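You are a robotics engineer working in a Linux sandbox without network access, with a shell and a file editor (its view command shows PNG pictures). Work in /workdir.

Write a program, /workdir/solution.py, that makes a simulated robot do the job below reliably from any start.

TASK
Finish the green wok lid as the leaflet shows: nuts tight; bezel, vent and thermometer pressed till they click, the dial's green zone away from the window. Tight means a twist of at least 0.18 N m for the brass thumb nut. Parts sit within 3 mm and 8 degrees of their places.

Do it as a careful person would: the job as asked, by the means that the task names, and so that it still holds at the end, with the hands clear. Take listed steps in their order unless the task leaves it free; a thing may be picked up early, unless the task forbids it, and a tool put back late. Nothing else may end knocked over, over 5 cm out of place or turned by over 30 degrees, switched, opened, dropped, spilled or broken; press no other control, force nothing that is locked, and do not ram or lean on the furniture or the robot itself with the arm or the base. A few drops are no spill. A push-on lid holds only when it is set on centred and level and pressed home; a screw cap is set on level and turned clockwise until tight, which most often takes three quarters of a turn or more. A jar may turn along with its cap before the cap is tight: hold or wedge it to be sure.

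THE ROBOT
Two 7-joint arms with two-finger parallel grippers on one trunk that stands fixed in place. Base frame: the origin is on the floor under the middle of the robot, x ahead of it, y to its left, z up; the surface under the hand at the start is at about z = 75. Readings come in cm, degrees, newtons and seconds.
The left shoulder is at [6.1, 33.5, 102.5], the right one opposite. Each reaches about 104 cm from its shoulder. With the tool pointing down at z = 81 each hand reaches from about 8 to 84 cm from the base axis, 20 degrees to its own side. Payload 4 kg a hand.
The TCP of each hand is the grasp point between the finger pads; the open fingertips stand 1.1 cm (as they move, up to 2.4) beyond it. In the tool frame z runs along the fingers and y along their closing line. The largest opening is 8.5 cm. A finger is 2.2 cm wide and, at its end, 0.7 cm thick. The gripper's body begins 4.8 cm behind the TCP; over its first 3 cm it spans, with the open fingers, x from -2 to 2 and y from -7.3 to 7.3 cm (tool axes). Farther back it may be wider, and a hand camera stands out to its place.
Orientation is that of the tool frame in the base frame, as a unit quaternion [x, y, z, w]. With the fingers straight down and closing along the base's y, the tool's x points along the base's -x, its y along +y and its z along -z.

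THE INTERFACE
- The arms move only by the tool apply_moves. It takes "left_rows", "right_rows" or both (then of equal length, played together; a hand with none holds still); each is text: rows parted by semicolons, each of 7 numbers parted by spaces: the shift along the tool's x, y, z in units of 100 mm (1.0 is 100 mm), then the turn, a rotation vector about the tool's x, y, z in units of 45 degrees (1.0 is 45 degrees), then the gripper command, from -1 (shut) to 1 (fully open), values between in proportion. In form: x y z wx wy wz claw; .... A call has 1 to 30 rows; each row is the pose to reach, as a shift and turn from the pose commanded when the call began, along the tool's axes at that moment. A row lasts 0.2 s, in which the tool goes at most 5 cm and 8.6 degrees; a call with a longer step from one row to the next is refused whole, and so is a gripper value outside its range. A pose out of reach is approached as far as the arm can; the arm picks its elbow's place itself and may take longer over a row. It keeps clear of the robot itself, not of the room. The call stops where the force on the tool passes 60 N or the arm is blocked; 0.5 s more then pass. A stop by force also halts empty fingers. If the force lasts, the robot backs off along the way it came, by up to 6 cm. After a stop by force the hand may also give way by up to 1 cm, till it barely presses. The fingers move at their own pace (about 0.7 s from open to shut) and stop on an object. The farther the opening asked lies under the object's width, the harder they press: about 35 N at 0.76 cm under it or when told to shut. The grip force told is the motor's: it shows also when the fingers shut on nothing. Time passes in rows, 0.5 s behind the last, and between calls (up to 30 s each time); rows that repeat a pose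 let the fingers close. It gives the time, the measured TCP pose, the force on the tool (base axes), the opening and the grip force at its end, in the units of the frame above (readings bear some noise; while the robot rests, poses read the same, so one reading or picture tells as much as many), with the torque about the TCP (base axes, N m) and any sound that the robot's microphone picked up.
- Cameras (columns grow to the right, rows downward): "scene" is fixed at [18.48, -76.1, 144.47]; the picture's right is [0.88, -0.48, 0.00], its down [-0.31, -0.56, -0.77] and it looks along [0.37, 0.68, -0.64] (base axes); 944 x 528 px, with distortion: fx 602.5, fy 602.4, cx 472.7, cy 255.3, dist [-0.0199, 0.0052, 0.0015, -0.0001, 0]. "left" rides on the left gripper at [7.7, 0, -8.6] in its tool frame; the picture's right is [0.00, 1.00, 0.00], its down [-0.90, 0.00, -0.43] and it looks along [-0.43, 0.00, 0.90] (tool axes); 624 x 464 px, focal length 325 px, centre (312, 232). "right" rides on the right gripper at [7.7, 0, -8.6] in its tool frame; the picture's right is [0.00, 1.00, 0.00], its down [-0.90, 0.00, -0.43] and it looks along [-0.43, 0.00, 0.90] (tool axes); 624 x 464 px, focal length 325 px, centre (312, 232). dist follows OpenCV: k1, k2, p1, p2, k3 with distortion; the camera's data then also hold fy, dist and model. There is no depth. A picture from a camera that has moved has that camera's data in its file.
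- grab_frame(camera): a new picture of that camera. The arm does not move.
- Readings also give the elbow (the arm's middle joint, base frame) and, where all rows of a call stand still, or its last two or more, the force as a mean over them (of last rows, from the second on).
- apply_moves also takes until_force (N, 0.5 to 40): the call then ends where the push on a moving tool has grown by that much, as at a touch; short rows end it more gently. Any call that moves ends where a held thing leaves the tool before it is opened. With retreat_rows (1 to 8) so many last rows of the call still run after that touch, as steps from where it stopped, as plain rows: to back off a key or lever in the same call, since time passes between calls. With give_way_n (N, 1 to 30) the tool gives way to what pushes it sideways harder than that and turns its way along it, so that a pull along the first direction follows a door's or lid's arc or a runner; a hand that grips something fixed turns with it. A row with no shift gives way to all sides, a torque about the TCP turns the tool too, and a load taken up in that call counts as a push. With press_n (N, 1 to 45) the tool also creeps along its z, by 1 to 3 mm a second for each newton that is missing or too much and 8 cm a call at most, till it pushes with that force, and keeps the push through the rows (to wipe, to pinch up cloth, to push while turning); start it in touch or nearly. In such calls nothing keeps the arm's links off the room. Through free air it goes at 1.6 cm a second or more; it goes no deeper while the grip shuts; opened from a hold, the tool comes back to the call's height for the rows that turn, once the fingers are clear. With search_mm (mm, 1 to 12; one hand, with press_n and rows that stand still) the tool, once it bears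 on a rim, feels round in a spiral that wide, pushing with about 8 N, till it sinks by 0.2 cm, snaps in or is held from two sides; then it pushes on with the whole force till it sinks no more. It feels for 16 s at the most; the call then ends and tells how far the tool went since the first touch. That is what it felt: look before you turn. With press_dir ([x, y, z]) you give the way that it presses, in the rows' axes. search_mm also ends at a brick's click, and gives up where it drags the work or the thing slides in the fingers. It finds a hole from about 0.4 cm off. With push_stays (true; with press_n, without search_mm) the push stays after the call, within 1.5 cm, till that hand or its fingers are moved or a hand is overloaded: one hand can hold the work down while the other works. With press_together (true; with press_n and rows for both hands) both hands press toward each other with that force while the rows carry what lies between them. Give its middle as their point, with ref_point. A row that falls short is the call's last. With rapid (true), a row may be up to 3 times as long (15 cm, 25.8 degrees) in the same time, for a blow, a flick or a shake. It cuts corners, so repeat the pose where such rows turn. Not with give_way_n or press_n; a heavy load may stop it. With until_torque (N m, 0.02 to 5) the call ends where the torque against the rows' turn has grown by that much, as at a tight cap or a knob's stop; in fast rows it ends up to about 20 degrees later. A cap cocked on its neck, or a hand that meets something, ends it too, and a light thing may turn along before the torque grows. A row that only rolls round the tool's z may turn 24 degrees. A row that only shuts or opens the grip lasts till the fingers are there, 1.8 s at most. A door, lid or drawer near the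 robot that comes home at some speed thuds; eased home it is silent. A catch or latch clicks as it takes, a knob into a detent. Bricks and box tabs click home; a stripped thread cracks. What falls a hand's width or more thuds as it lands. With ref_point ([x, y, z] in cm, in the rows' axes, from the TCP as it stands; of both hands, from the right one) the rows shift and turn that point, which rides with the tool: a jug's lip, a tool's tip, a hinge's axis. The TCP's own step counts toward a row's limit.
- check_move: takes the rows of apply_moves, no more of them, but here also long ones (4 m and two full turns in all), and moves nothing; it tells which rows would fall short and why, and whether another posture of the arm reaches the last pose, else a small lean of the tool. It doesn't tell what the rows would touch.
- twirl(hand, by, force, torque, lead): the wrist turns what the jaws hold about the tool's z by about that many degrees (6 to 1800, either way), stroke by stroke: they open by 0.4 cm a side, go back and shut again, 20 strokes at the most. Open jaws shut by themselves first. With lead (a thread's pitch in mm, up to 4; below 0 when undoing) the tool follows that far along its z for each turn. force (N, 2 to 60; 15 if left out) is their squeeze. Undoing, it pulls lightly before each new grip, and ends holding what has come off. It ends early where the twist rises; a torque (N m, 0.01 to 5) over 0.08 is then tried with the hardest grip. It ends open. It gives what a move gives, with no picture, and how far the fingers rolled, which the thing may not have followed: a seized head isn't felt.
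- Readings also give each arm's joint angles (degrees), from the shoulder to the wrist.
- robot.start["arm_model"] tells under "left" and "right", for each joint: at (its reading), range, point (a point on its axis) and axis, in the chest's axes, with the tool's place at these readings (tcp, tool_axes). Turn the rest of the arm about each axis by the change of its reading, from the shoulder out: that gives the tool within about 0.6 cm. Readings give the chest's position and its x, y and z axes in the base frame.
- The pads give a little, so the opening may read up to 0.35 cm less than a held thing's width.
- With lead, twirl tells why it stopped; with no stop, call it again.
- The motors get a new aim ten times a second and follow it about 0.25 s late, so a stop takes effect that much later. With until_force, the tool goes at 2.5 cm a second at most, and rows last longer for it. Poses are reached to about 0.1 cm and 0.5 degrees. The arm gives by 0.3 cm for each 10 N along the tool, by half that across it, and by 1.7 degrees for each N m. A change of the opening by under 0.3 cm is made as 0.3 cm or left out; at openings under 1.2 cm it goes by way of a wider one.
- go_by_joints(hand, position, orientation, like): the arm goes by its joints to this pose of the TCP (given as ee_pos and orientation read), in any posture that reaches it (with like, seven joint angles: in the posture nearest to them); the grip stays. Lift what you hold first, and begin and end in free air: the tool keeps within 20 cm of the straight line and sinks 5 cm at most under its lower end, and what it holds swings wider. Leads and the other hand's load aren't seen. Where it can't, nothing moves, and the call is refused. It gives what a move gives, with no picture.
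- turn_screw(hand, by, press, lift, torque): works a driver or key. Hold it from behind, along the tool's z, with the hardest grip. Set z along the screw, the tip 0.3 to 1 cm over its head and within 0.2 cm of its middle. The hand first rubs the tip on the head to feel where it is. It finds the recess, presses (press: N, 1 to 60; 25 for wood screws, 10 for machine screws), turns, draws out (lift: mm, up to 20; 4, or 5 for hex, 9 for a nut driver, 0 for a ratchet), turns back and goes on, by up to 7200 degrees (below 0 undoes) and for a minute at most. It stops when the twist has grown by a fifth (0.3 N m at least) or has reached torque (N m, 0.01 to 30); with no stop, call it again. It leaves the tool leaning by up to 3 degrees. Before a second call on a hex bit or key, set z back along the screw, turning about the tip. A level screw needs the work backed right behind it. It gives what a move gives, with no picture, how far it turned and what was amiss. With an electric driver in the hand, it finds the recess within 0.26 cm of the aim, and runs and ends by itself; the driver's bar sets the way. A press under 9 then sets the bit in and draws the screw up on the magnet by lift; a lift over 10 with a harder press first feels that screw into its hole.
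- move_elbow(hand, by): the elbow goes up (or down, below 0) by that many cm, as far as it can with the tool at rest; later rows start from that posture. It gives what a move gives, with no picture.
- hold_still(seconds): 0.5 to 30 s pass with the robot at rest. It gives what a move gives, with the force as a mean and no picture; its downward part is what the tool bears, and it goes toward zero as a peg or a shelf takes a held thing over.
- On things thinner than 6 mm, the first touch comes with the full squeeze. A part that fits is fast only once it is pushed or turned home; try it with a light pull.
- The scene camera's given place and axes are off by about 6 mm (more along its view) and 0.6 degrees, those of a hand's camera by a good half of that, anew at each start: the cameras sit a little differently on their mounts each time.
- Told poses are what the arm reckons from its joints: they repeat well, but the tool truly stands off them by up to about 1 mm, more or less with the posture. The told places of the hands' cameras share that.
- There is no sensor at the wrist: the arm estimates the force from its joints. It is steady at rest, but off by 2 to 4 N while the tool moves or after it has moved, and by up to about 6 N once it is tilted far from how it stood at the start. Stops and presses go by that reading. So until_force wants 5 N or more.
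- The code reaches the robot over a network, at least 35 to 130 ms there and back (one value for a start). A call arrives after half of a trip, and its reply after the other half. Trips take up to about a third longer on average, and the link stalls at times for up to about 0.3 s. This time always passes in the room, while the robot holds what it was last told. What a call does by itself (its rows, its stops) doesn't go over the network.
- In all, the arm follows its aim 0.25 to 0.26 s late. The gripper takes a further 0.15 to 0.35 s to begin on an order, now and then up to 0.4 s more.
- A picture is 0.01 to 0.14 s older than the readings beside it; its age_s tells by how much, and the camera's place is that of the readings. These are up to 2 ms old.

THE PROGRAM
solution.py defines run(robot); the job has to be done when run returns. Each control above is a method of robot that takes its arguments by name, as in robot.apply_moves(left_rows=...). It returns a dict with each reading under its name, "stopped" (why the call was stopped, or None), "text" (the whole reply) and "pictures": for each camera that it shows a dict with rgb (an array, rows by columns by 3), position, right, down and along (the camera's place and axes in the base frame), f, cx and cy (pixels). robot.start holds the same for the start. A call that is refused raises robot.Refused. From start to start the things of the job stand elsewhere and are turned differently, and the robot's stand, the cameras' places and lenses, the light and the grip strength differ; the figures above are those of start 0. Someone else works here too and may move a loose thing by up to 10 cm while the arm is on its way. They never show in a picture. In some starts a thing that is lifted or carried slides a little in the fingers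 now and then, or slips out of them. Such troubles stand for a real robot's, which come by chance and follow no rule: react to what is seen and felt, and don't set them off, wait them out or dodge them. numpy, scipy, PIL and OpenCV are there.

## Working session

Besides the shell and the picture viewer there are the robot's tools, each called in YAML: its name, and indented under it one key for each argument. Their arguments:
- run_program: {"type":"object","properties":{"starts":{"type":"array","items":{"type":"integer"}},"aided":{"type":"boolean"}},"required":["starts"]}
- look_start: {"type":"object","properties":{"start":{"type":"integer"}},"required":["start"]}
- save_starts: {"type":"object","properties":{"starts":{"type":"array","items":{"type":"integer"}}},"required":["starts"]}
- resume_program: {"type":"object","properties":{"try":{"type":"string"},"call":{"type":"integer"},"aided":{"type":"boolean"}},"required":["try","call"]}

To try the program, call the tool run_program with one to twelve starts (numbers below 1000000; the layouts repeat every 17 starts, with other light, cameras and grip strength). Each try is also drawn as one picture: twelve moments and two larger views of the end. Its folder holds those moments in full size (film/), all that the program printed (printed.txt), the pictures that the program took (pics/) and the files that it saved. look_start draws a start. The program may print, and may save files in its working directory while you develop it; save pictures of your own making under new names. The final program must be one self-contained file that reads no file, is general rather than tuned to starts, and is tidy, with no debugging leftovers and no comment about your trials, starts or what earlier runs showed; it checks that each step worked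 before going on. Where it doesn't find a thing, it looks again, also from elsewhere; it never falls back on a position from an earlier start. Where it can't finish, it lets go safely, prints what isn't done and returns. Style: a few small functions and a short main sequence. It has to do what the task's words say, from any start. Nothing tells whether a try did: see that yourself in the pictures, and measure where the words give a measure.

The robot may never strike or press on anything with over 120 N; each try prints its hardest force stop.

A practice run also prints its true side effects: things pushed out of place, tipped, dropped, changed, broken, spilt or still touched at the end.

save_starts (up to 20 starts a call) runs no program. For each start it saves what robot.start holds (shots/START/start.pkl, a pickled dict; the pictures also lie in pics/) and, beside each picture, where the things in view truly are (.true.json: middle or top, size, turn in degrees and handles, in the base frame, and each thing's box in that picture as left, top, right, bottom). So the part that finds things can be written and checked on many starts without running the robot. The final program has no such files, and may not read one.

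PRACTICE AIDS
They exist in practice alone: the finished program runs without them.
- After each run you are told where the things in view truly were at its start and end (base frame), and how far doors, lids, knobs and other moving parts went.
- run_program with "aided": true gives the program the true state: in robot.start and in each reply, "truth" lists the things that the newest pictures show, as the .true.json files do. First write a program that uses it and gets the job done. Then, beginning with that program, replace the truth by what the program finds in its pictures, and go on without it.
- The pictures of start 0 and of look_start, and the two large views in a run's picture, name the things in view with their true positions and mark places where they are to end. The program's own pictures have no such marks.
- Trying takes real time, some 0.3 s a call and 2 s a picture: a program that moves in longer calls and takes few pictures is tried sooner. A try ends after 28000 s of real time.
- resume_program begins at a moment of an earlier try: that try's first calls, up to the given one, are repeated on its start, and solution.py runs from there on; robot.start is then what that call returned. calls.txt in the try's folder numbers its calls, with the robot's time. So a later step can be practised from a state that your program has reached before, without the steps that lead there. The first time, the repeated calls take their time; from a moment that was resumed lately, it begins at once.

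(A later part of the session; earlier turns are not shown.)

run_program:
  starts: [147,148,149,150,151,152,153,154,155,156,157,158]
  aided: false

```text
start 147: the program ran to its end; ended at 1041 s after 322 calls; force stops 0; side effects: none; picture: runs/027_start147/film.png
truly, at the start (base frame, cm): green wok lid middle [62.5, -7.5, 80.5], turned -89.0 degrees; orange window seal middle [53.1, 23.3, 77.0], turned -90.0 degrees; window pane middle [60.9, 23.3, 77.0], turned -90.0 degrees; heat shield middle [70.8, -31.5, 76.3], turned -90.0 degrees; beech lid bar middle [61.8, -43.0, 75.8], turned 54.0 degrees; white heat washer middle [48.4, -34.4, 75.4], turned -97.0 degrees; black lid post middle [58.7, -26.1, 76.4], turned -44.0 degrees; white heat washer middle [30.4, -22.6, 75.4], turned 35.0 degrees; black lid post middle [58.3, -32.6, 76.4], turned 112.0 degrees; window bezel middle [81.3, 17.5, 75.6], turned -11.0 degrees; black vent grommet middle [80.7, 29.8, 75.7], turned 92.0 degrees; red steam valve middle [52.7, 11.5, 76.0], turned -70.0 degrees; lid thermometer middle [40.4, 14.7, 76.8], turned -69.0 degrees; brass thumb nut middle [37.2, -6.5, 75.7], turned 32.0 degrees; brass thumb nut middle [39.2, -14.7, 75.7], turned 44.0 degrees
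truly, at the end (base frame, cm): green wok lid middle [62.6, -7.6, 80.5], turned -89.0 degrees; window pane middle [57.0, -7.7, 80.2], turned -122.0 degrees; heat shield middle [62.5, -7.6, 80.4], turned -89.0 degrees; beech lid bar middle [62.6, -7.5, 84.2], turned 91.0 degrees; black lid post middle [62.6, -2.3, 82.0], turned -23.0 degrees; black lid post middle [62.7, -12.7, 82.0], turned 133.0 degrees; window bezel middle [57.0, -7.6, 80.2], turned -40.0 degrees; black vent grommet middle [68.3, -3.5, 79.7], turned 63.0 degrees; red steam valve middle [68.3, -3.5, 80.6], turned -99.0 degrees; lid thermometer middle [68.2, -11.1, 78.9], turned -90.0 degrees; brass thumb nut middle [62.7, -12.8, 85.6], turned -20.0 degrees; brass thumb nut middle [62.5, -2.4, 85.6], turned 22.0 degrees; eye nut middle [51.3, 51.2, 77.0], turned -90.0 degrees; eye nut middle [51.3, 58.0, 77.0], turned -90.0 degrees; eye nut middle [51.3, 44.4, 77.0], turned -90.0 degrees; black grip end middle [58.3, 51.2, 76.5], turned -90.0 degrees
grommet: the grommet is not where it was
The lid is finished.

start 148: the program ran to its end; ended at 928 s after 282 calls; force stops 0; side effects: none; picture: runs/027_start148/film.png
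truly, at the start (base frame, cm): green wok lid middle [64.2, 5.0, 80.5], turned -2.0 degrees; orange window seal middle [58.1, 33.3, 77.0], turned -90.0 degrees; window pane middle [65.8, 33.4, 77.0], turned -85.0 degrees; heat shield middle [75.8, -21.5, 76.3], turned -90.0 degrees; beech lid bar middle [65.5, -18.0, 75.8], turned -99.0 degrees; white heat washer middle [57.1, -25.8, 75.4], turned -80.0 degrees; black lid post middle [53.6, -37.5, 76.4], turned 125.0 degrees; white heat washer middle [86.4, -18.1, 75.4], turned 159.0 degrees; black lid post middle [51.3, -31.6, 76.4], turned -86.0 degrees; window bezel middle [52.6, 43.4, 75.6], turned 17.0 degrees; black vent grommet middle [50.2, 28.6, 75.7], turned 104.0 degrees; red steam valve middle [68.1, 42.2, 76.0], turned 98.0 degrees; lid thermometer middle [62.2, 26.2, 77.6], turned 144.0 degrees; brass thumb nut middle [57.6, -14.8, 75.7], turned 165.0 degrees; brass thumb nut middle [73.5, -34.4, 75.7], turned -170.0 degrees
truly, at the end (base frame, cm): green wok lid middle [64.1, 5.2, 80.5], turned -3.0 degrees; window pane middle [63.9, -0.3, 80.2], turned -118.0 degrees; heat shield middle [64.1, 5.2, 80.4], turned 177.0 degrees; beech lid bar middle [64.1, 5.3, 84.2], turned 177.0 degrees; black lid post middle [58.9, 5.5, 82.0], turned 162.0 degrees; black lid post middle [69.3, 5.0, 82.0], turned -128.0 degrees; window bezel middle [63.8, -0.4, 80.2], turned -27.0 degrees; black vent grommet middle [60.4, 11.2, 79.7], turned 92.0 degrees; red steam valve middle [60.4, 11.2, 80.6], turned 65.0 degrees; lid thermometer middle [68.0, 10.6, 78.9], turned -2.0 degrees; brass thumb nut middle [69.3, 5.0, 85.6], turned 173.0 degrees; brass thumb nut middle [58.9, 5.5, 85.6], turned -158.0 degrees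; eye nut middle [56.3, 54.4, 77.0], turned -90.0 degrees; eye nut middle [56.3, 61.2, 77.0], turned -90.0 degrees; green grip end middle [63.3, 54.4, 76.5], turned -90.0 degrees; black grip end middle [63.3, 61.2, 76.5], turned -90.0 degrees
The lid is finished.

start 149: the program ran to its end; ended at 948 s after 298 calls; force stops 0; side effects: none; picture: runs/027_start149/film.png
truly, at the start (base frame, cm): green wok lid middle [60.3, -6.0, 80.5], turned -90.0 degrees; orange window seal middle [53.1, 23.3, 77.0], turned -90.0 degrees; window pane middle [60.9, 23.3, 77.0], turned -90.0 degrees; heat shield middle [70.8, -31.5, 76.3], turned -90.0 degrees; beech lid bar middle [62.0, -34.9, 75.8], turned -107.0 degrees; white heat washer middle [52.2, -33.3, 75.4], turned -151.0 degrees; black lid post middle [38.8, -4.1, 76.4], turned -93.0 degrees; white heat washer middle [76.7, -24.1, 75.4], turned 136.0 degrees; black lid post middle [54.1, -45.6, 76.4], turned 175.0 degrees; window bezel middle [46.9, 14.7, 76.1], turned -103.0 degrees; black vent grommet middle [58.7, 10.5, 76.1], turned 174.0 degrees; red steam valve middle [58.4, 17.8, 76.8], turned -136.0 degrees; lid thermometer middle [38.2, 14.6, 76.8], turned -64.0 degrees; brass thumb nut middle [41.7, -23.5, 75.7], turned 179.0 degrees; brass thumb nut middle [55.1, -26.5, 75.7], turned -124.0 degrees; eye nut middle [51.3, 44.4, 77.0], turned -90.0 degrees
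truly, at the end (base frame, cm): green wok lid middle [60.3, -6.0, 80.5], turned -90.0 degrees; window pane middle [54.7, -6.0, 80.2], turned -121.0 degrees; black lid post middle [60.3, -0.8, 82.0], turned -103.0 degrees; window bezel middle [54.7, -6.0, 80.2], turned -137.0 degrees; black vent grommet middle [66.1, -2.0, 79.7], turned -50.0 degrees; red steam valve middle [66.1, -2.0, 80.6], turned -147.0 degrees; lid thermometer middle [65.9, -9.6, 78.9], turned -90.0 degrees; eye nut middle [51.3, 44.4, 77.0], turned -90.0 degrees; green grip end middle [58.3, 44.4, 76.5], turned -90.0 degrees; beech long grip middle [65.8, 51.2, 78.1], turned -90.0 degrees; green long grip middle [65.8, 44.4, 78.1], turned -90.0 degrees
The lid is finished.

start 150: the program ran to its end; ended at 1326 s after 425 calls; force stops 0; side effects: none; picture: runs/027_start150/film.png
truly, at the start (base frame, cm): green wok lid middle [65.3, -6.0, 80.5], turned -90.0 degrees; orange window seal middle [58.1, 23.3, 77.0], turned -90.0 degrees; window pane middle [65.9, 23.3, 77.0], turned -90.0 degrees; heat shield middle [75.8, -31.5, 76.3], turned -90.0 degrees; beech lid bar middle [64.9, -36.0, 75.8], turned -78.0 degrees; white heat washer middle [52.2, -27.8, 75.4], turned 70.0 degrees; black lid post middle [57.4, -28.2, 76.4], turned -88.0 degrees; white heat washer middle [44.6, -41.7, 75.4], turned 112.0 degrees; black lid post middle [46.9, -12.7, 76.4], turned 74.0 degrees; window bezel middle [73.6, 27.6, 76.3], turned -165.0 degrees; black vent grommet middle [70.6, 12.5, 76.5], turned -92.0 degrees; red steam valve middle [48.2, 2.1, 76.0], turned -54.0 degrees; lid thermometer middle [47.0, 28.9, 76.8], turned -122.0 degrees; brass thumb nut middle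 [85.1, -38.6, 75.7], turned 75.0 degrees; brass thumb nut middle [54.3, -36.4, 75.7], turned 166.0 degrees; eye nut middle [56.3, 44.4, 77.0], turned -90.0 degrees
truly, at the end (base frame, cm): green wok lid middle [65.3, -5.9, 80.5], turned -91.0 degrees; window pane middle [59.7, -5.9, 80.2], turned -120.0 degrees; black lid post middle [65.4, -0.6, 82.0], turned 84.0 degrees; window bezel middle [59.7, -5.8, 80.2], turned 156.0 degrees; red steam valve middle [71.2, -2.0, 80.6], turned -75.0 degrees; eye nut middle [56.3, 51.2, 77.0], turned -90.0 degrees; eye nut middle [56.3, 58.0, 77.0], turned -90.0 degrees; black grip end middle [63.3, 51.2, 76.5], turned -90.0 degrees; beech grip end middle [63.3, 58.0, 76.5], turned -90.0 degrees; green grip end middle [63.3, 44.4, 76.5], turned -90.0 degrees; beech long grip middle [70.8, 51.2, 78.1], turned -90.0 degrees; black long grip middle [70.8, 58.0, 78.1], turned -90.0 degrees; green long grip middle [70.8, 44.4, 78.1], turned -90.0 degrees
thermometer: the fingers did not get the thermometer
thermometer: the thermometer is not where it was
thermometer: the thermometer is not where it was
The lid is finished.

start 151: the program ran to its end; ended at 940 s after 288 calls; force stops 0; side effects: none; picture: runs/027_start151/film.png
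truly, at the start (base frame, cm): green wok lid middle [62.6, -3.0, 80.5], turned -87.0 degrees; orange window seal middle [53.1, 28.3, 77.0], turned -90.0 degrees; window pane middle [60.7, 27.8, 77.0], turned -95.0 degrees; heat shield middle [70.8, -26.5, 76.3], turned -90.0 degrees; beech lid bar middle [60.2, -30.5, 75.8], turned -87.0 degrees; white heat washer middle [80.4, -34.8, 75.4], turned -153.0 degrees; black lid post middle [54.5, -25.0, 76.4], turned -88.0 degrees; white heat washer middle [37.6, -18.5, 75.4], turned 109.0 degrees; black lid post middle [45.3, -24.2, 76.4], turned 117.0 degrees; window bezel middle [36.6, 30.4, 75.6], turned -152.0 degrees; black vent grommet middle [39.8, -8.6, 75.7], turned -162.0 degrees; red steam valve middle [40.9, 8.0, 76.0], turned -49.0 degrees; lid thermometer middle [40.4, 17.6, 76.8], turned 160.0 degrees; brass thumb nut middle [63.0, -42.8, 75.7], turned 66.0 degrees; brass thumb nut middle [31.9, -18.2, 75.7], turned 101.0 degrees
truly, at the end (base frame, cm): green wok lid middle [62.8, -2.9, 80.5], turned -87.0 degrees; window pane middle [57.4, -3.2, 80.2], turned -123.0 degrees; heat shield middle [62.9, -2.9, 80.4], turned -87.0 degrees; beech lid bar middle [62.9, -2.9, 84.2], turned -87.0 degrees; black lid post middle [62.5, 2.2, 82.0], turned -66.0 degrees; black lid post middle [63.1, -8.0, 82.0], turned 134.0 degrees; window bezel middle [57.2, -3.2, 80.2], turned 178.0 degrees; black vent grommet middle [68.4, 1.4, 79.7], turned -139.0 degrees; red steam valve middle [68.4, 1.4, 80.6], turned -46.0 degrees; lid thermometer middle [68.6, -6.2, 79.0], turned -86.0 degrees; brass thumb nut middle [62.6, 2.3, 85.6], turned 107.0 degrees; black grip end middle [58.3, 56.2, 76.5], turned -90.0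 degrees; green grip end middle [58.3, 49.4, 76.5], turned -90.0 degrees; beech grip end middle [58.3, 63.0, 76.5], turned -90.0 degrees; beech long grip middle [65.8, 56.2, 78.1], turned -90.0 degrees; green long grip middle [65.8, 49.4, 78.1], turned -90.0 degrees
The lid is finished.

start 152: the program ran to its end; ended at 932 s after 280 calls; force stops 0; side effects: none; picture: runs/027_start152/film.png
truly, at the start (base frame, cm): green wok lid middle [60.6, -1.3, 80.5], turned -95.0 degrees; orange window seal middle [53.1, 28.3, 77.0], turned -90.0 degrees; window pane middle [60.6, 28.9, 77.0], turned -94.0 degrees; heat shield middle [70.8, -26.5, 76.3], turned -90.0 degrees; beech lid bar middle [62.1, -26.5, 75.8], turned -81.0 degrees; white heat washer middle [37.1, -25.5, 75.4], turned -112.0 degrees; black lid post middle [49.8, -37.6, 76.4], turned 127.0 degrees; white heat washer middle [53.0, -25.0, 75.4], turned -142.0 degrees; black lid post middle [61.9, -40.9, 76.4], turned -89.0 degrees; window bezel middle [40.8, 31.1, 75.6], turned 15.0 degrees; black vent grommet middle [58.3, 19.0, 76.5], turned 142.0 degrees; red steam valve middle [60.5, 37.1, 76.0], turned -180.0 degrees; lid thermometer middle [83.6, 18.7, 76.8], turned -114.0 degrees; brass thumb nut middle [75.9, -22.1, 75.7], turned -131.0 degrees; brass thumb nut middle [40.3, -2.8, 75.7], turned 119.0 degrees; eye nut middle [51.3, 49.4, 77.0], turned -90.0 degrees
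truly, at the end (base frame, cm): green wok lid middle [61.2, -1.2, 80.5], turned -95.0 degrees; window pane middle [55.8, -0.7, 80.2], turned -129.0 degrees; heat shield middle [61.2, -1.2, 80.4], turned -95.0 degrees; beech lid bar middle [61.2, -1.2, 84.2], turned -95.0 degrees; black lid post middle [61.6, 4.0, 82.0], turned 172.0 degrees; black lid post middle [60.8, -6.3, 82.0], turned -69.0 degrees; window bezel middle [55.6, -0.7, 80.2], turned -16.0 degrees; black vent grommet middle [67.3, 2.3, 79.7], turned 134.0 degrees; red steam valve middle [67.3, 2.3, 80.6], turned 145.0 degrees; lid thermometer middle [66.5, -5.2, 78.9], turned -95.0 degrees; brass thumb nut middle [60.7, -6.4, 85.6], turned 176.0 degrees; brass thumb nut middle [61.6, 4.0, 85.6], turned 124.0 degrees; eye nut middle [51.3, 56.2, 77.0], turned -90.0 degrees; eye nut middle [51.3, 49.4, 77.0], turned -90.0 degrees; eye nut middle [51.3, 63.0, 77.0], turned -90.0 degrees; black grip end middle [58.3, 56.2, 76.5], turned -90.0 degrees
The lid is finished.

start 153: the program ran to its end; ended at 936 s after 295 calls; force stops 0; side effects: none; picture: runs/027_start153/film.png
truly, at the start (base frame, cm): green wok lid middle [67.8, -6.0, 80.5], turned -88.0 degrees; orange window seal middle [57.8, 23.8, 77.0], turned -87.0 degrees; window pane middle [65.9, 23.3, 77.0], turned -90.0 degrees; heat shield middle [75.8, -31.5, 76.3], turned -90.0 degrees; beech lid bar middle [62.8, -36.2, 75.8], turned 125.0 degrees; white heat washer middle [52.8, -27.4, 75.4], turned 1.0 degrees; black lid post middle [42.7, -25.4, 76.4], turned 10.0 degrees; white heat washer middle [49.8, -3.5, 75.4], turned -142.0 degrees; black lid post middle [47.7, -43.6, 76.4], turned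 78.0 degrees; window bezel middle [63.9, 33.5, 75.6], turned 136.0 degrees; black vent grommet middle [86.7, 28.9, 75.7], turned 127.0 degrees; red steam valve middle [60.6, 7.8, 76.0], turned 119.0 degrees; lid thermometer middle [45.1, 8.2, 76.8], turned -43.0 degrees; brass thumb nut middle [53.6, -39.9, 75.7], turned 85.0 degrees; brass thumb nut middle [70.3, -24.7, 75.7], turned 132.0 degrees
truly, at the end (base frame, cm): green wok lid middle [67.6, -5.9, 80.5], turned -88.0 degrees; window pane middle [62.0, -6.1, 80.2], turned -118.0 degrees; heat shield middle [67.5, -5.9, 80.4], turned -88.0 degrees; beech lid bar middle [67.5, -5.8, 84.2], turned 91.0 degrees; black lid post middle [67.7, -11.1, 82.0], turned 22.0 degrees; black lid post middle [67.5, -0.7, 82.0], turned 138.0 degrees; window bezel middle [62.0, -6.0, 80.2], turned 104.0 degrees; black vent grommet middle [73.2, -1.7, 79.7], turned 118.0 degrees; lid thermometer middle [73.2, -9.3, 78.9], turned -89.0 degrees; brass thumb nut middle [67.7, -11.1, 85.6], turned 85.0 degrees; brass thumb nut middle [67.4, -0.7, 85.6], turned 116.0 degrees; eye nut middle [56.3, 51.2, 77.0], turned -90.0 degrees; eye nut middle [56.3, 58.0, 77.0], turned -90.0 degrees; eye nut middle [56.3, 44.4, 77.0], turned -90.0 degrees; black grip end middle [63.3, 51.2, 76.5], turned -90.0 degrees; beech grip end middle [63.3, 58.0, 76.5], turned -90.0 degrees
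The lid is finished.

start 154: the program ran to its end; ended at 936 s after 293 calls; force stops 0; side effects: none; picture: runs/027_start154/film.png
truly, at the start (base frame, cm): green wok lid middle [60.4, -10.0, 80.5], turned -89.0 degrees; orange window seal middle [53.4, 17.9, 77.0], turned -91.0 degrees; window pane middle [60.2, 18.4, 77.0], turned -96.0 degrees; heat shield middle [70.8, -36.5, 76.3], turned -90.0 degrees; beech lid bar middle [61.7, -33.9, 75.8], turned -81.0 degrees; white heat washer middle [86.3, -39.9, 75.4], turned 138.0 degrees; black lid post middle [46.1, -42.8, 76.4], turned -68.0 degrees; white heat washer middle [41.4, -24.1, 75.4], turned 15.0 degrees; black lid post middle [55.1, -42.7, 76.4], turned -56.0 degrees; window bezel middle [85.2, 13.5, 75.6], turned -19.0 degrees; black vent grommet middle [51.8, 11.4, 76.5], turned -84.0 degrees; red steam valve middle [66.9, 14.8, 76.8], turned 87.0 degrees; lid thermometer middle [41.9, 24.3, 76.8], turned -144.0 degrees; brass thumb nut middle [51.1, -31.0, 75.7], turned 172.0 degrees; brass thumb nut middle [71.9, -47.9, 75.7], turned 104.0 degrees; eye nut middle [51.3, 39.4, 77.0], turned -90.0 degrees
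truly, at the end (base frame, cm): green wok lid middle [60.3, -9.9, 80.5], turned -89.0 degrees; window pane middle [54.7, -10.0, 80.2], turned -115.0 degrees; beech lid bar middle [60.4, -9.9, 84.2], turned -89.0 degrees; white heat washer middle [60.3, -4.7, 79.9], turned 34.0 degrees; window bezel middle [54.7, -10.0, 80.2], turned -68.0 degrees; black vent grommet middle [66.1, -5.8, 79.7], turned -98.0 degrees; red steam valve middle [66.1, -5.8, 80.6], turned 147.0 degrees; lid thermometer middle [65.9, -13.4, 78.9], turned -91.0 degrees; brass thumb nut middle [60.4, -15.1, 85.6], turned 151.0 degrees; black long grip middle [65.8, 53.0, 78.1], turned -90.0 degrees; beech long grip middle [65.8, 46.2, 78.1], turned -90.0 degrees
The lid is finished.

start 155: the program ran to its end; ended at 1044 s after 321 calls; force stops 0; side effects: none; picture: runs/027_start155/film.png
truly, at the start (base frame, cm): green wok lid middle [67.2, 2.7, 80.5], turned -85.0 degrees; orange window seal middle [58.1, 33.3, 77.0], turned -90.0 degrees; window pane middle [65.7, 33.7, 77.0], turned -94.0 degrees; heat shield middle [75.8, -21.5, 76.3], turned -90.0 degrees; beech lid bar middle [64.7, -17.3, 75.8], turned -1.0 degrees; white heat washer middle [61.7, -30.9, 75.4], turned -173.0 degrees; black lid post middle [51.9, -34.5, 76.4], turned 35.0 degrees; white heat washer middle [74.8, -36.9, 75.4], turned 40.0 degrees; black lid post middle [59.4, -37.7, 76.4], turned -51.0 degrees; window bezel middle [77.2, 24.0, 76.2], turned 93.0 degrees; black vent grommet middle [47.4, 1.3, 75.7], turned -5.0 degrees; red steam valve middle [59.8, 42.6, 76.0], turned 88.0 degrees; lid thermometer middle [62.4, 26.9, 77.6], turned -167.0 degrees; brass thumb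 nut middle [81.7, -29.3, 75.7], turned 92.0 degrees; brass thumb nut middle [42.6, -23.8, 75.7], turned 68.0 degrees; eye nut middle [56.3, 54.4, 77.0], turned -90.0 degrees
truly, at the end (base frame, cm): green wok lid middle [67.7, 3.0, 80.5], turned -86.0 degrees; window pane middle [62.2, 2.5, 80.2], turned -116.0 degrees; heat shield middle [67.7, 3.0, 80.4], turned -86.0 degrees; beech lid bar middle [67.7, 3.0, 84.2], turned 94.0 degrees; black lid post middle [68.1, -2.2, 82.0], turned 49.0 degrees; black lid post middle [67.3, 8.1, 82.0], turned -66.0 degrees; window bezel middle [62.1, 2.6, 80.2], turned 74.0 degrees; black vent grommet middle [73.2, 7.4, 79.7], turned 0.0 degrees; red steam valve middle [73.2, 7.4, 80.6], turned 72.0 degrees; lid thermometer middle [73.6, -0.2, 78.9], turned -87.0 degrees; brass thumb nut middle [68.1, -2.2, 85.6], turned 86.0 degrees; brass thumb nut middle [67.3, 8.1, 85.6], turned 72.0 degrees; eye nut middle [56.3, 54.4, 77.0], turned -90.0 degrees; eye nut middle [56.3, 61.2, 77.0], turned -90.0 degrees; green grip end middle [63.3, 54.4, 76.5], turned -90.0 degrees; black grip end middle [63.3, 61.2, 76.5], turned -90.0 degrees
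washer: the washer is not where it was
The lid is finished.

start 156: the program ran to its end; ended at 1079 s after 344 calls; force stops 1, the hardest at 60 N; side effects: none; picture: runs/027_start156/film.png
truly, at the start (base frame, cm): green wok lid middle [69.6, -7.7, 80.5], turned -89.0 degrees; orange window seal middle [63.1, 23.3, 77.0], turned -90.0 degrees; window pane middle [70.9, 23.3, 77.0], turned -90.0 degrees; heat shield middle [80.8, -31.5, 76.3], turned -90.0 degrees; beech lid bar middle [75.2, -35.0, 75.8], turned -83.0 degrees; white heat washer middle [50.5, -2.1, 75.4], turned -153.0 degrees; black lid post middle [49.5, -17.5, 76.4], turned -24.0 degrees; white heat washer middle [62.4, -36.6, 75.4], turned -2.0 degrees; black lid post middle [48.6, -25.4, 76.4], turned -51.0 degrees; window bezel middle [61.4, 31.6, 75.6], turned -110.0 degrees; black vent grommet middle [79.3, 31.1, 75.7], turned 37.0 degrees; red steam valve middle [72.8, 15.9, 76.8], turned -76.0 degrees; lid thermometer middle [43.3, 3.4, 76.8], turned -150.0 degrees; brass thumb nut middle [63.4, -49.4, 75.7], turned 170.0 degrees; brass thumb nut middle [69.1, -29.5, 75.7], turned 28.0 degrees; eye nut middle [61.3, 44.4, 77.0], turned -90.0 degrees
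truly, at the end (base frame, cm): green wok lid middle [67.3, -7.7, 80.5], turned -91.0 degrees; window pane middle [61.7, -7.8, 80.2], turned -121.0 degrees; heat shield middle [67.3, -7.7, 80.4], turned -91.0 degrees; beech lid bar middle [67.3, -7.7, 84.2], turned -90.0 degrees; black lid post middle [67.4, -2.5, 82.0], turned -8.0 degrees; black lid post middle [67.2, -12.9, 82.0], turned -41.0 degrees; window bezel middle [61.7, -7.6, 80.2], turned -128.0 degrees; black vent grommet middle [73.1, -3.8, 79.7], turned 23.0 degrees; red steam valve middle [73.1, -3.8, 80.6], turned -165.0 degrees; lid thermometer middle [72.8, -11.4, 78.9], turned -91.0 degrees; brass thumb nut middle [67.3, -2.5, 85.6], turned 177.0 degrees; brass thumb nut middle [67.2, -12.9, 85.6], turned 8.0 degrees; eye nut middle [61.3, 51.2, 77.0], turned -90.0 degrees; eye nut middle [61.3, 58.0, 77.0], turned -90.0 degrees; eye nut middle [61.3, 44.4, 77.0], turned -90.0 degrees; black grip end middle [68.3, 51.2, 76.5], turned -90.0 degrees
valve: the valve is not where it was
valve: the valve could not be taken as it lay
The lid is finished.

start 157: the program ran to its end; ended at 1109 s after 324 calls; force stops 0; side effects: none; picture: runs/027_start157/film.png
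truly, at the start (base frame, cm): green wok lid middle [66.2, 1.5, 80.5], turned -84.0 degrees; orange window seal middle [58.8, 28.6, 77.0], turned -92.0 degrees; window pane middle [66.1, 28.4, 77.0], turned -96.0 degrees; heat shield middle [75.8, -26.5, 76.3], turned -90.0 degrees; beech lid bar middle [73.2, -39.2, 75.8], turned 156.0 degrees; white heat washer middle [67.5, -17.3, 75.4], turned 138.0 degrees; black lid post middle [43.5, -5.8, 76.4], turned -14.0 degrees; white heat washer middle [51.4, -20.8, 75.4], turned -126.0 degrees; black lid post middle [60.2, -22.2, 76.4], turned 50.0 degrees; window bezel middle [76.4, 24.6, 76.4], turned -94.0 degrees; black vent grommet middle [65.7, 36.4, 75.7], turned 120.0 degrees; red steam valve middle [58.0, 34.0, 76.0], turned -85.0 degrees; lid thermometer middle [83.1, 33.0, 76.8], turned -65.0 degrees; brass thumb nut middle [51.1, -41.4, 75.7], turned 142.0 degrees; brass thumb nut middle [53.9, -34.6, 75.7], turned 37.0 degrees
truly, at the end (base frame, cm): green wok lid middle [67.1, 1.9, 80.5], turned -86.0 degrees; window pane middle [61.6, 1.4, 80.2], turned -120.0 degrees; heat shield middle [67.1, 1.8, 80.4], turned -86.0 degrees; beech lid bar middle [67.1, 1.9, 84.2], turned -85.0 degrees; black lid post middle [66.7, 7.0, 82.0], turned 12.0 degrees; black lid post middle [67.5, -3.3, 82.0], turned 47.0 degrees; window bezel middle [61.5, 1.4, 80.2], turned -116.0 degrees; black vent grommet middle [72.6, 6.3, 79.7], turned 97.0 degrees; red steam valve middle [72.6, 6.3, 80.6], turned -111.0 degrees; lid thermometer middle [72.9, -1.3, 79.0], turned -86.0 degrees; brass thumb nut middle [66.7, 7.0, 85.6], turned -178.0 degrees; eye nut middle [56.3, 56.2, 77.0], turned -90.0 degrees; eye nut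 middle [56.3, 49.4, 77.0], turned -90.0 degrees; eye nut middle [56.3, 63.0, 77.0], turned -90.0 degrees; green grip end middle [63.3, 49.4, 76.5], turned -90.0 degrees
shield: the shield has left the fingers
The lid is finished.

start 158: the program ran to its end; ended at 1220 s after 396 calls; force stops 0; side effects: none; picture: runs/027_start158/film.png
truly, at the start (base frame, cm): green wok lid middle [65.9, 7.3, 80.5], turned -92.0 degrees; orange window seal middle [58.1, 38.3, 77.0], turned -90.0 degrees; window pane middle [65.9, 38.3, 77.0], turned -90.0 degrees; heat shield middle [75.8, -16.5, 76.3], turned -90.0 degrees; beech lid bar middle [64.8, -17.8, 75.8], turned -90.0 degrees; white heat washer middle [49.8, -15.8, 75.4], turned 165.0 degrees; black lid post middle [48.0, 16.5, 76.4], turned -155.0 degrees; white heat washer middle [54.9, -20.0, 75.4], turned 71.0 degrees; black lid post middle [47.0, -4.6, 76.4], turned -10.0 degrees; window bezel middle [88.8, 40.2, 75.6], turned 168.0 degrees; black vent grommet middle [46.9, 24.2, 75.7], turned -114.0 degrees; red steam valve middle [51.0, 41.7, 76.0], turned -82.0 degrees; lid thermometer middle [75.3, 33.4, 77.6], turned 177.0 degrees; brass thumb nut middle [38.6, -25.2, 75.7], turned -132.0 degrees; brass thumb nut middle [62.8, -32.1, 75.7], turned -178.0 degrees; eye nut middle [56.3, 59.4, 77.0], turned -90.0 degrees
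truly, at the end (base frame, cm): green wok lid middle [66.0, 7.6, 80.5], turned -95.0 degrees; window pane middle [60.4, 8.0, 80.2], turned -126.0 degrees; heat shield middle [66.0, 7.6, 80.4], turned -94.0 degrees; beech lid bar middle [66.0, 7.6, 84.2], turned -95.0 degrees; black lid post middle [66.4, 12.8, 82.0], turned -157.0 degrees; black lid post middle [65.6, 2.4, 82.0], turned 7.0 degrees; window bezel middle [60.5, 8.0, 80.2], turned 173.0 degrees; black vent grommet middle [72.1, 11.1, 79.7], turned -122.0 degrees; red steam valve middle [72.1, 11.1, 80.6], turned -33.0 degrees; lid thermometer middle [71.3, 3.5, 78.9], turned -95.0 degrees; brass thumb nut middle [66.4, 12.8, 85.6], turned -122.0 degrees; brass thumb nut middle [65.6, 2.4, 85.6], turned 105.0 degrees; eye nut middle [56.3, 59.4, 77.0], turned -90.0 degrees; eye nut middle [56.3, 66.2, 77.0], turned -90.0 degrees; green grip end middle [63.3, 59.4, 76.5], turned -90.0 degrees; eye nut middle [56.3, 73.0, 77.0], turned -90.0 degrees
valve: the fingers did not get the valve
valve: the left arm did not get through: it fell short
nut: the nut has left the fingers
The lid is finished.
```

```bash
cd /workdir; cat dev/ends.py; python3 dev/ends.py 027
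cp solution.py dev/final_candidate.py
```

```text
"""ends.py RUNPREFIX : last hand-camera picture of each try"""
import sys,glob,os,cv2,numpy as np
tiles=[]
for d in sorted(glob.glob(f'/workdir/runs/{sys.argv[1]}_start*'),key=lambda d:int(d.split('start')[1])):
    fs=sorted(glob.glob(d+'/pics/*.png'),key=lambda p:int(os.path.basename(p).split('_')[0]))
    im=cv2.imread(fs[-1]); im=np.uint8(255*(im/255)**0.75); im=cv2.resize(im,None,fx=.72,fy=.72,interpolation=cv2.INTER_AREA)
    cv2.putText(im,d.split('start')[1],(5,22),0,.7,(0,255,255),2); tiles.append(im)
while len(tiles)%3: tiles.append(tiles[0]*0)
cv2.imwrite('/workdir/v/a.png',np.vstack([np.hstack(tiles[i:i+3]) for i in range(0,len(tiles),3)]))
```

View /workdir/v/a.png

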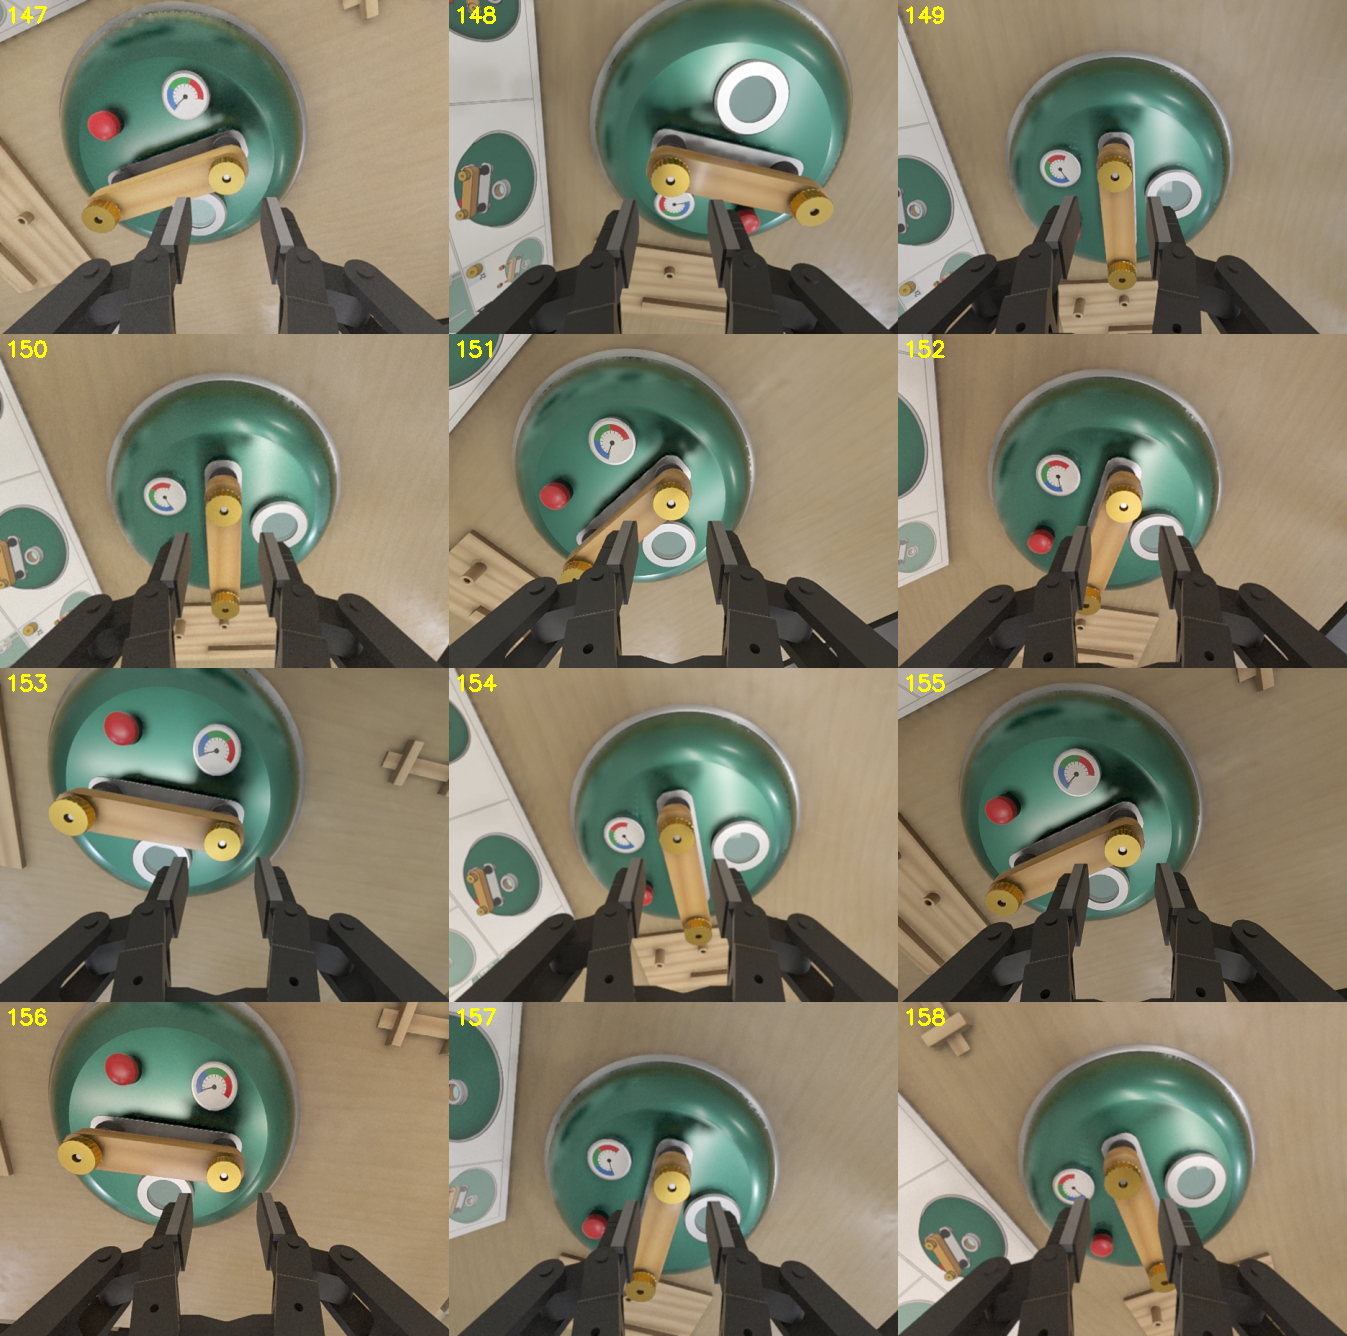

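```bash
cd /workdir/runs/027_start156; ls; cat printed.txt; head -5 calls.txt | cut -c1-300; grep -n -i "stop\|force" calls.txt | cut -c1-220 | head -40
```

```text
calls.txt
film
film.png
pics
printed.txt
solution.py
valve: the valve is not where it was
valve: the valve could not be taken as it lay
The lid is finished.
1 9.0 s go_by_joints
2 16.6 s go_by_joints
3 18.8 s apply_moves
4 18.9 s grab_frame
5 21.6 s apply_moves
```

View /workdir/runs/027_start156/film.png

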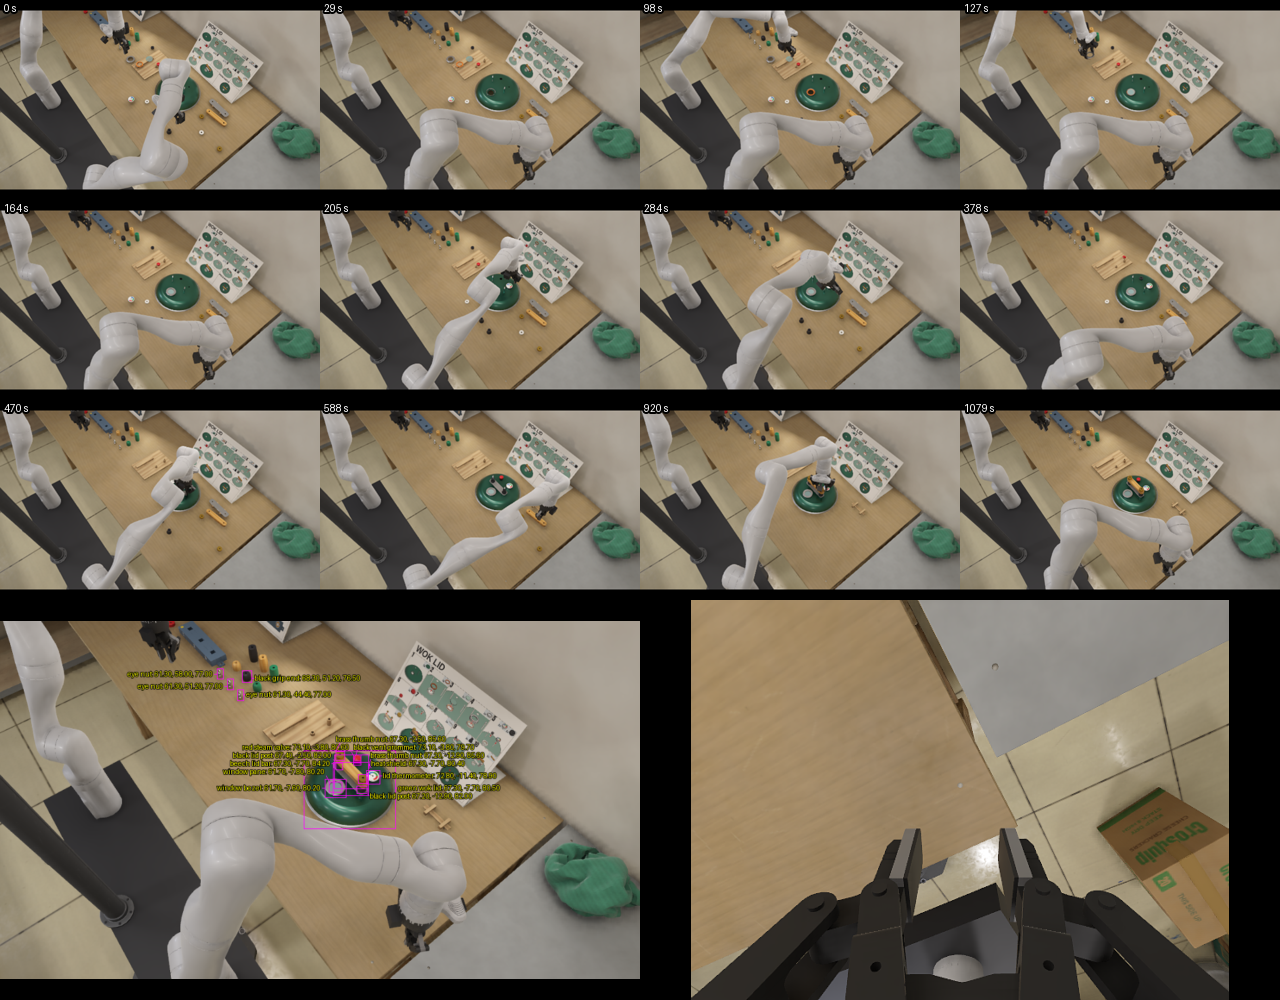

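```bash
cd /workdir/runs/027_start156; awk '{printf "%s:%s:%s ", $1,$2,substr($4,1,5)} END{print ""}' calls.txt | fold -w 4000; ls pics | tr '\n' ' '
```

```text
1:9.0:go_by 2:16.6:go_by 3:18.8:apply 4:18.9:grab_ 5:21.6:apply 6:21.7:grab_ 7:23.9:apply 8:24.0:grab_ 9:26.4:apply 10:26.5:grab_ 11:29.1:apply 12:31.3:apply 13:31.4:grab_ 14:34.0:apply 15:34.1:grab_ 16:36.3:apply 17:36.4:grab_ 18:39.0:apply 19:39.1:grab_ 20:71.7:apply 21:76.1:apply 22:76.2:grab_ 23:77.7:apply 24:79.7:apply 25:80.9:apply 26:82.1:apply 27:82.2:grab_ 28:85.6:apply 29:85.7:grab_ 30:87.7:apply 31:87.8:grab_ 32:89.2:apply 33:90.4:apply 34:91.6:apply 35:92.5:apply 36:92.6:grab_ 37:97.5:apply 38:97.6:grab_ 39:99.1:apply 40:101.1:apply 41:102.3:apply 42:103.5:apply 43:103.5:grab_ 44:107.0:apply 45:107.1:grab_ 46:109.2:apply 47:109.3:grab_ 48:110.8:apply 49:111.7:apply 50:112.9:apply 51:113.9:apply 52:114.0:grab_ 53:120.5:apply 54:120.6:grab_ 55:122.2:apply 56:124.1:apply 57:126.2:apply 58:127.3:apply 59:127.4:grab_ 60:131.4:apply 61:131.4:grab_ 62:133.7:apply 63:133.8:grab_ 64:135.3:apply 65:136.9:apply 66:142.8:apply 67:144.0:apply 68:145.2:apply 69:145.2:grab_ 70:147.5:apply 71:148.9:apply 72:155.1:apply 73:156.2:apply 74:157.4:apply 75:157.5:grab_ 76:163.5:apply 77:168.3:apply 78:168.4:grab_ 79:170.0:apply 80:171.9:apply 81:173.6:apply 82:174.8:apply 83:174.9:grab_ 84:178.6:apply 85:178.7:grab_ 86:181.2:apply 87:181.2:grab_ 88:182.9:apply 89:185.0:apply 90:190.2:apply 91:191.8:apply 92:193.2:apply 93:193.3:grab_ 94:195.5:apply 95:196.9:apply 96:201.7:apply 97:202.9:apply 98:204.5:apply 99:204.6:grab_ 100:210.9:apply 101:215.3:apply 102:215.4:grab_ 103:216.9:apply 104:218.9:apply 105:220.3:apply 106:221.5:apply 107:221.6:grab_ 108:225.1:apply 109:225.2:grab_ 110:227.9:apply 111:228.0:grab_ 112:229.8:apply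 113:231.4:apply 114:238.2:apply 115:239.6:apply 116:240.7:apply 117:240.8:grab_ 118:244.2:apply 119:245.5:apply 120:251.4:apply 121:252.6:apply 122:254.0:apply 123:254.0:grab_ 124:260.2:apply 125:260.3:grab_ 126:264.6:apply 127:266.7:apply 128:266.8:grab_ 129:269.6:apply 130:269.7:grab_ 131:271.9:apply 132:272.0:grab_ 133:274.4:apply 134:274.5:grab_ 135:276.9:apply 136:278.9:apply 137:279.0:grab_ 138:281.6:apply 139:281.7:grab_ 140:283.9:apply 141:284.0:grab_ 142:286.5:apply 143:286.6:grab_ 144:312.6:apply 145:317.6:apply 146:318.9:apply 147:320.7:apply 148:323.7:apply 149:324.9:apply 150:329.1:apply 151:331.6:apply 152:331.7:grab_ 153:334.5:apply 154:334.6:grab_ 155:336.9:apply 156:336.9:grab_ 157:339.4:apply 158:339.4:grab_ 159:342.3:apply 160:344.6:apply 161:344.7:grab_ 162:347.4:apply 163:347.4:grab_ 164:349.7:apply 165:349.8:grab_ 166:352.4:apply 167:352.5:grab_ 168:378.5:apply 169:383.3:apply 170:383.4:grab_ 171:384.9:apply 172:386.9:apply 173:388.1:apply 174:389.3:apply 175:389.4:grab_ 176:393.9:apply 177:393.9:grab_ 178:396.3:apply 179:396.4:grab_ 180:398.2:apply 181:399.8:apply 182:405.5:apply 183:407.1:apply 184:408.3:apply 185:408.4:grab_ 186:415.6:apply 187:419.6:apply 188:419.7:grab_ 189:421.2:apply 190:423.2:apply 191:425.1:apply 192:426.2:apply 193:426.3:grab_ 194:430.2:apply 195:430.3:grab_ 196:432.2:apply 197:432.3:grab_ 198:434.1:apply 199:439.4:apply 200:440.6:apply 201:441.8:apply 202:441.9:grab_ 203:445.6:apply 204:445.7:grab_ 205:447.2:apply 206:449.2:apply 207:451.1:apply 208:452.3:apply 209:452.4:grab_ 210:455.7:apply 211:455.8:grab_ 212:457.8:apply 213:457.9:grab_ 214:459.8:apply 215:461.0:apply 216:462.2:apply 217:463.8:apply 218:469.6:apply 219:470.8:apply 220:471.9:apply 221:472.0:grab_ 222:478.1:apply 223:478.1:grab_ 224:479.7:apply 225:481.7:apply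 226:482.9:apply 227:484.2:apply 228:484.3:grab_ 229:487.4:apply 230:487.5:grab_ 231:489.9:apply 232:491.0:apply 233:491.1:grab_ 234:492.3:apply 235:496.5:apply 236:497.7:apply 237:498.6:apply 238:498.7:grab_ 239:508.8:apply 240:514.4:apply 241:514.5:grab_ 242:516.0:apply 243:517.2:apply 244:518.4:apply 245:520.4:apply 246:521.6:apply 247:522.8:apply 248:522.9:grab_ 249:526.3:apply 250:526.4:grab_ 251:528.7:apply 252:528.8:grab_ 253:531.0:apply 254:532.1:apply 255:536.7:apply 256:537.7:apply 257:538.9:apply 258:539.0:grab_ 259:549.4:apply 260:
553.2:apply 261:553.3:grab_ 262:555.0:apply 263:556.2:apply 264:557.4:apply 265:559.4:apply 266:560.7:apply 267:561.9:apply 268:562.0:grab_ 269:565.2:apply 270:565.3:grab_ 271:567.7:apply 272:567.8:grab_ 273:569.9:apply 274:574.5:apply 275:576.1:apply 276:577.3:apply 277:577.4:grab_ 278:587.6:apply 279:587.7:grab_ 280:589.2:apply 281:591.2:apply 282:592.4:apply 283:593.6:apply 284:593.7:grab_ 285:597.2:apply 286:597.3:grab_ 287:599.6:apply 288:600.8:apply 289:600.9:grab_ 290:602.1:apply 291:604.9:apply 292:606.1:apply 293:607.2:apply 294:607.3:grab_ 295:610.3:apply 296:611.7:apply 297:613.5:apply 298:614.7:apply 299:616.9:apply 300:617.9:apply 301:619.1:apply 302:619.2:grab_ 303:624.6:apply 304:624.6:grab_ 305:626.2:apply 306:627.4:apply 307:629.3:apply 308:630.5:apply 309:631.7:apply 310:631.8:grab_ 311:635.9:apply 312:636.0:grab_ 313:638.5:apply 314:638.6:grab_ 315:640.9:apply 316:642.9:apply 317:692.8:twirl 318:752.8:twirl 319:822.0:twirl 320:836.6:twirl 321:849.0:twirl 322:850.2:apply 323:850.4:grab_ 324:855.2:apply 325:855.3:grab_ 326:856.8:apply 327:858.8:apply 328:860.0:apply 329:861.2:apply 330:861.3:grab_ 331:864.0:apply 332:864.1:grab_ 333:866.5:apply 334:866.6:grab_ 335:868.9:apply 336:870.8:apply 337:920.0:twirl 338:979.8:twirl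 339:1039.0:twirl 340:1061.0:twirl 341:1072.9:twirl 342:1074.0:apply 343:1074.1:grab_ 344:1079.0:apply 
000_left.json 000_left.png 000_right.json 000_right.png 000_scene.json 000_scene.png 006_left.json 006_left.png 008_left.json 008_left.png 011_left.json 011_left.png 013_left.json 013_left.png 017_right.json 017_right.png 019_right.json 019_right.png 022_right.json 022_right.png 024_right.json 024_right.png 028_left.json 028_left.png 034_left.json 034_left.png 037_left.json 037_left.png 039_left.json 039_left.png 045_left.json 045_left.png 048_left.json 048_left.png 054_left.json 054_left.png 056_left.json 056_left.png 059_left.json 059_left.png 064_left.json 064_left.png 067_left.json 067_left.png 073_left.json 073_left.png 075_left.json 075_left.png 077_left.json 077_left.png 085_left.json 085_left.png 092_left.json 092_left.png 096_right.json 096_right.png 102_right.json 102_right.png 104_right.json 104_right.png 106_right.json 106_right.png 114_right.json 114_right.png 121_right.json 121_right.png 125_left.json 125_left.png 130_left.json 130_left.png 132_left.json 132_left.png 135_left.json 135_left.png 142_left.json 142_left.png 149_left.json 149_left.png 151_left.json 151_left.png 154_left.json 154_left.png 157_left.json 157_left.png 159_left.json 159_left.png 161_left.json 161_left.png 164_right.json 164_right.png 166_right.json 166_right.png 169_right.json 169_right.png 171_right.json 171_right.png 182_left.json 182_left.png 184_left.json 184_left.png 186_left.json 186_left.png 188_left.json 188_left.png 191_right.json 191_right.png 194_right.json 194_right.png 196_right.json 196_right.png 198_right.json 198_right.png 202_left.json 202_left.png 207_left.json 207_left.png 209_left.json 209_left.png 211_left.json 211_left.png 218_left.json 218_left.png 221_right.json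 221_right.png 227_right.json 227_right.png 229_right.json 229_right.png 231_right.json 231_right.png 236_right.json 236_right.png 239_right.json 239_right.png 244_right.json 244_right.png 246_right.json 246_right.png 248_right.json 248_right.png 257_right.json 257_right.png 259_right.json 259_right.png 264_right.json 264_right.png 266_right.json 266_right.png 269_right.json 269_right.png 275_right.json 275_right.png 278_left.json 278_left.png 286_left.json 286_left.png 288_left.json 288_left.png 290_left.json 290_left.png 296_left.json 296_left.png 300_right.json 300_right.png 307_right.json 307_right.png 309_right.json 309_right.png 311_right.json 311_right.png 316_right.json 316_right.png 319_right.json 319_right.png 324_right.json 324_right.png 326_right.json 326_right.png 329_right.json 329_right.png 334_right.json 334_right.png 343_right.json 343_right.png 345_right.json 345_right.png 351_right.json 351_right.png 353_right.json 353_right.png 355_right.json 355_right.png 367_right.json 367_right.png 369_right.json 369_right.png 374_right.json 374_right.png 376_right.json 376_right.png 379_right.json 379_right.png 391_right.json 391_right.png 
```

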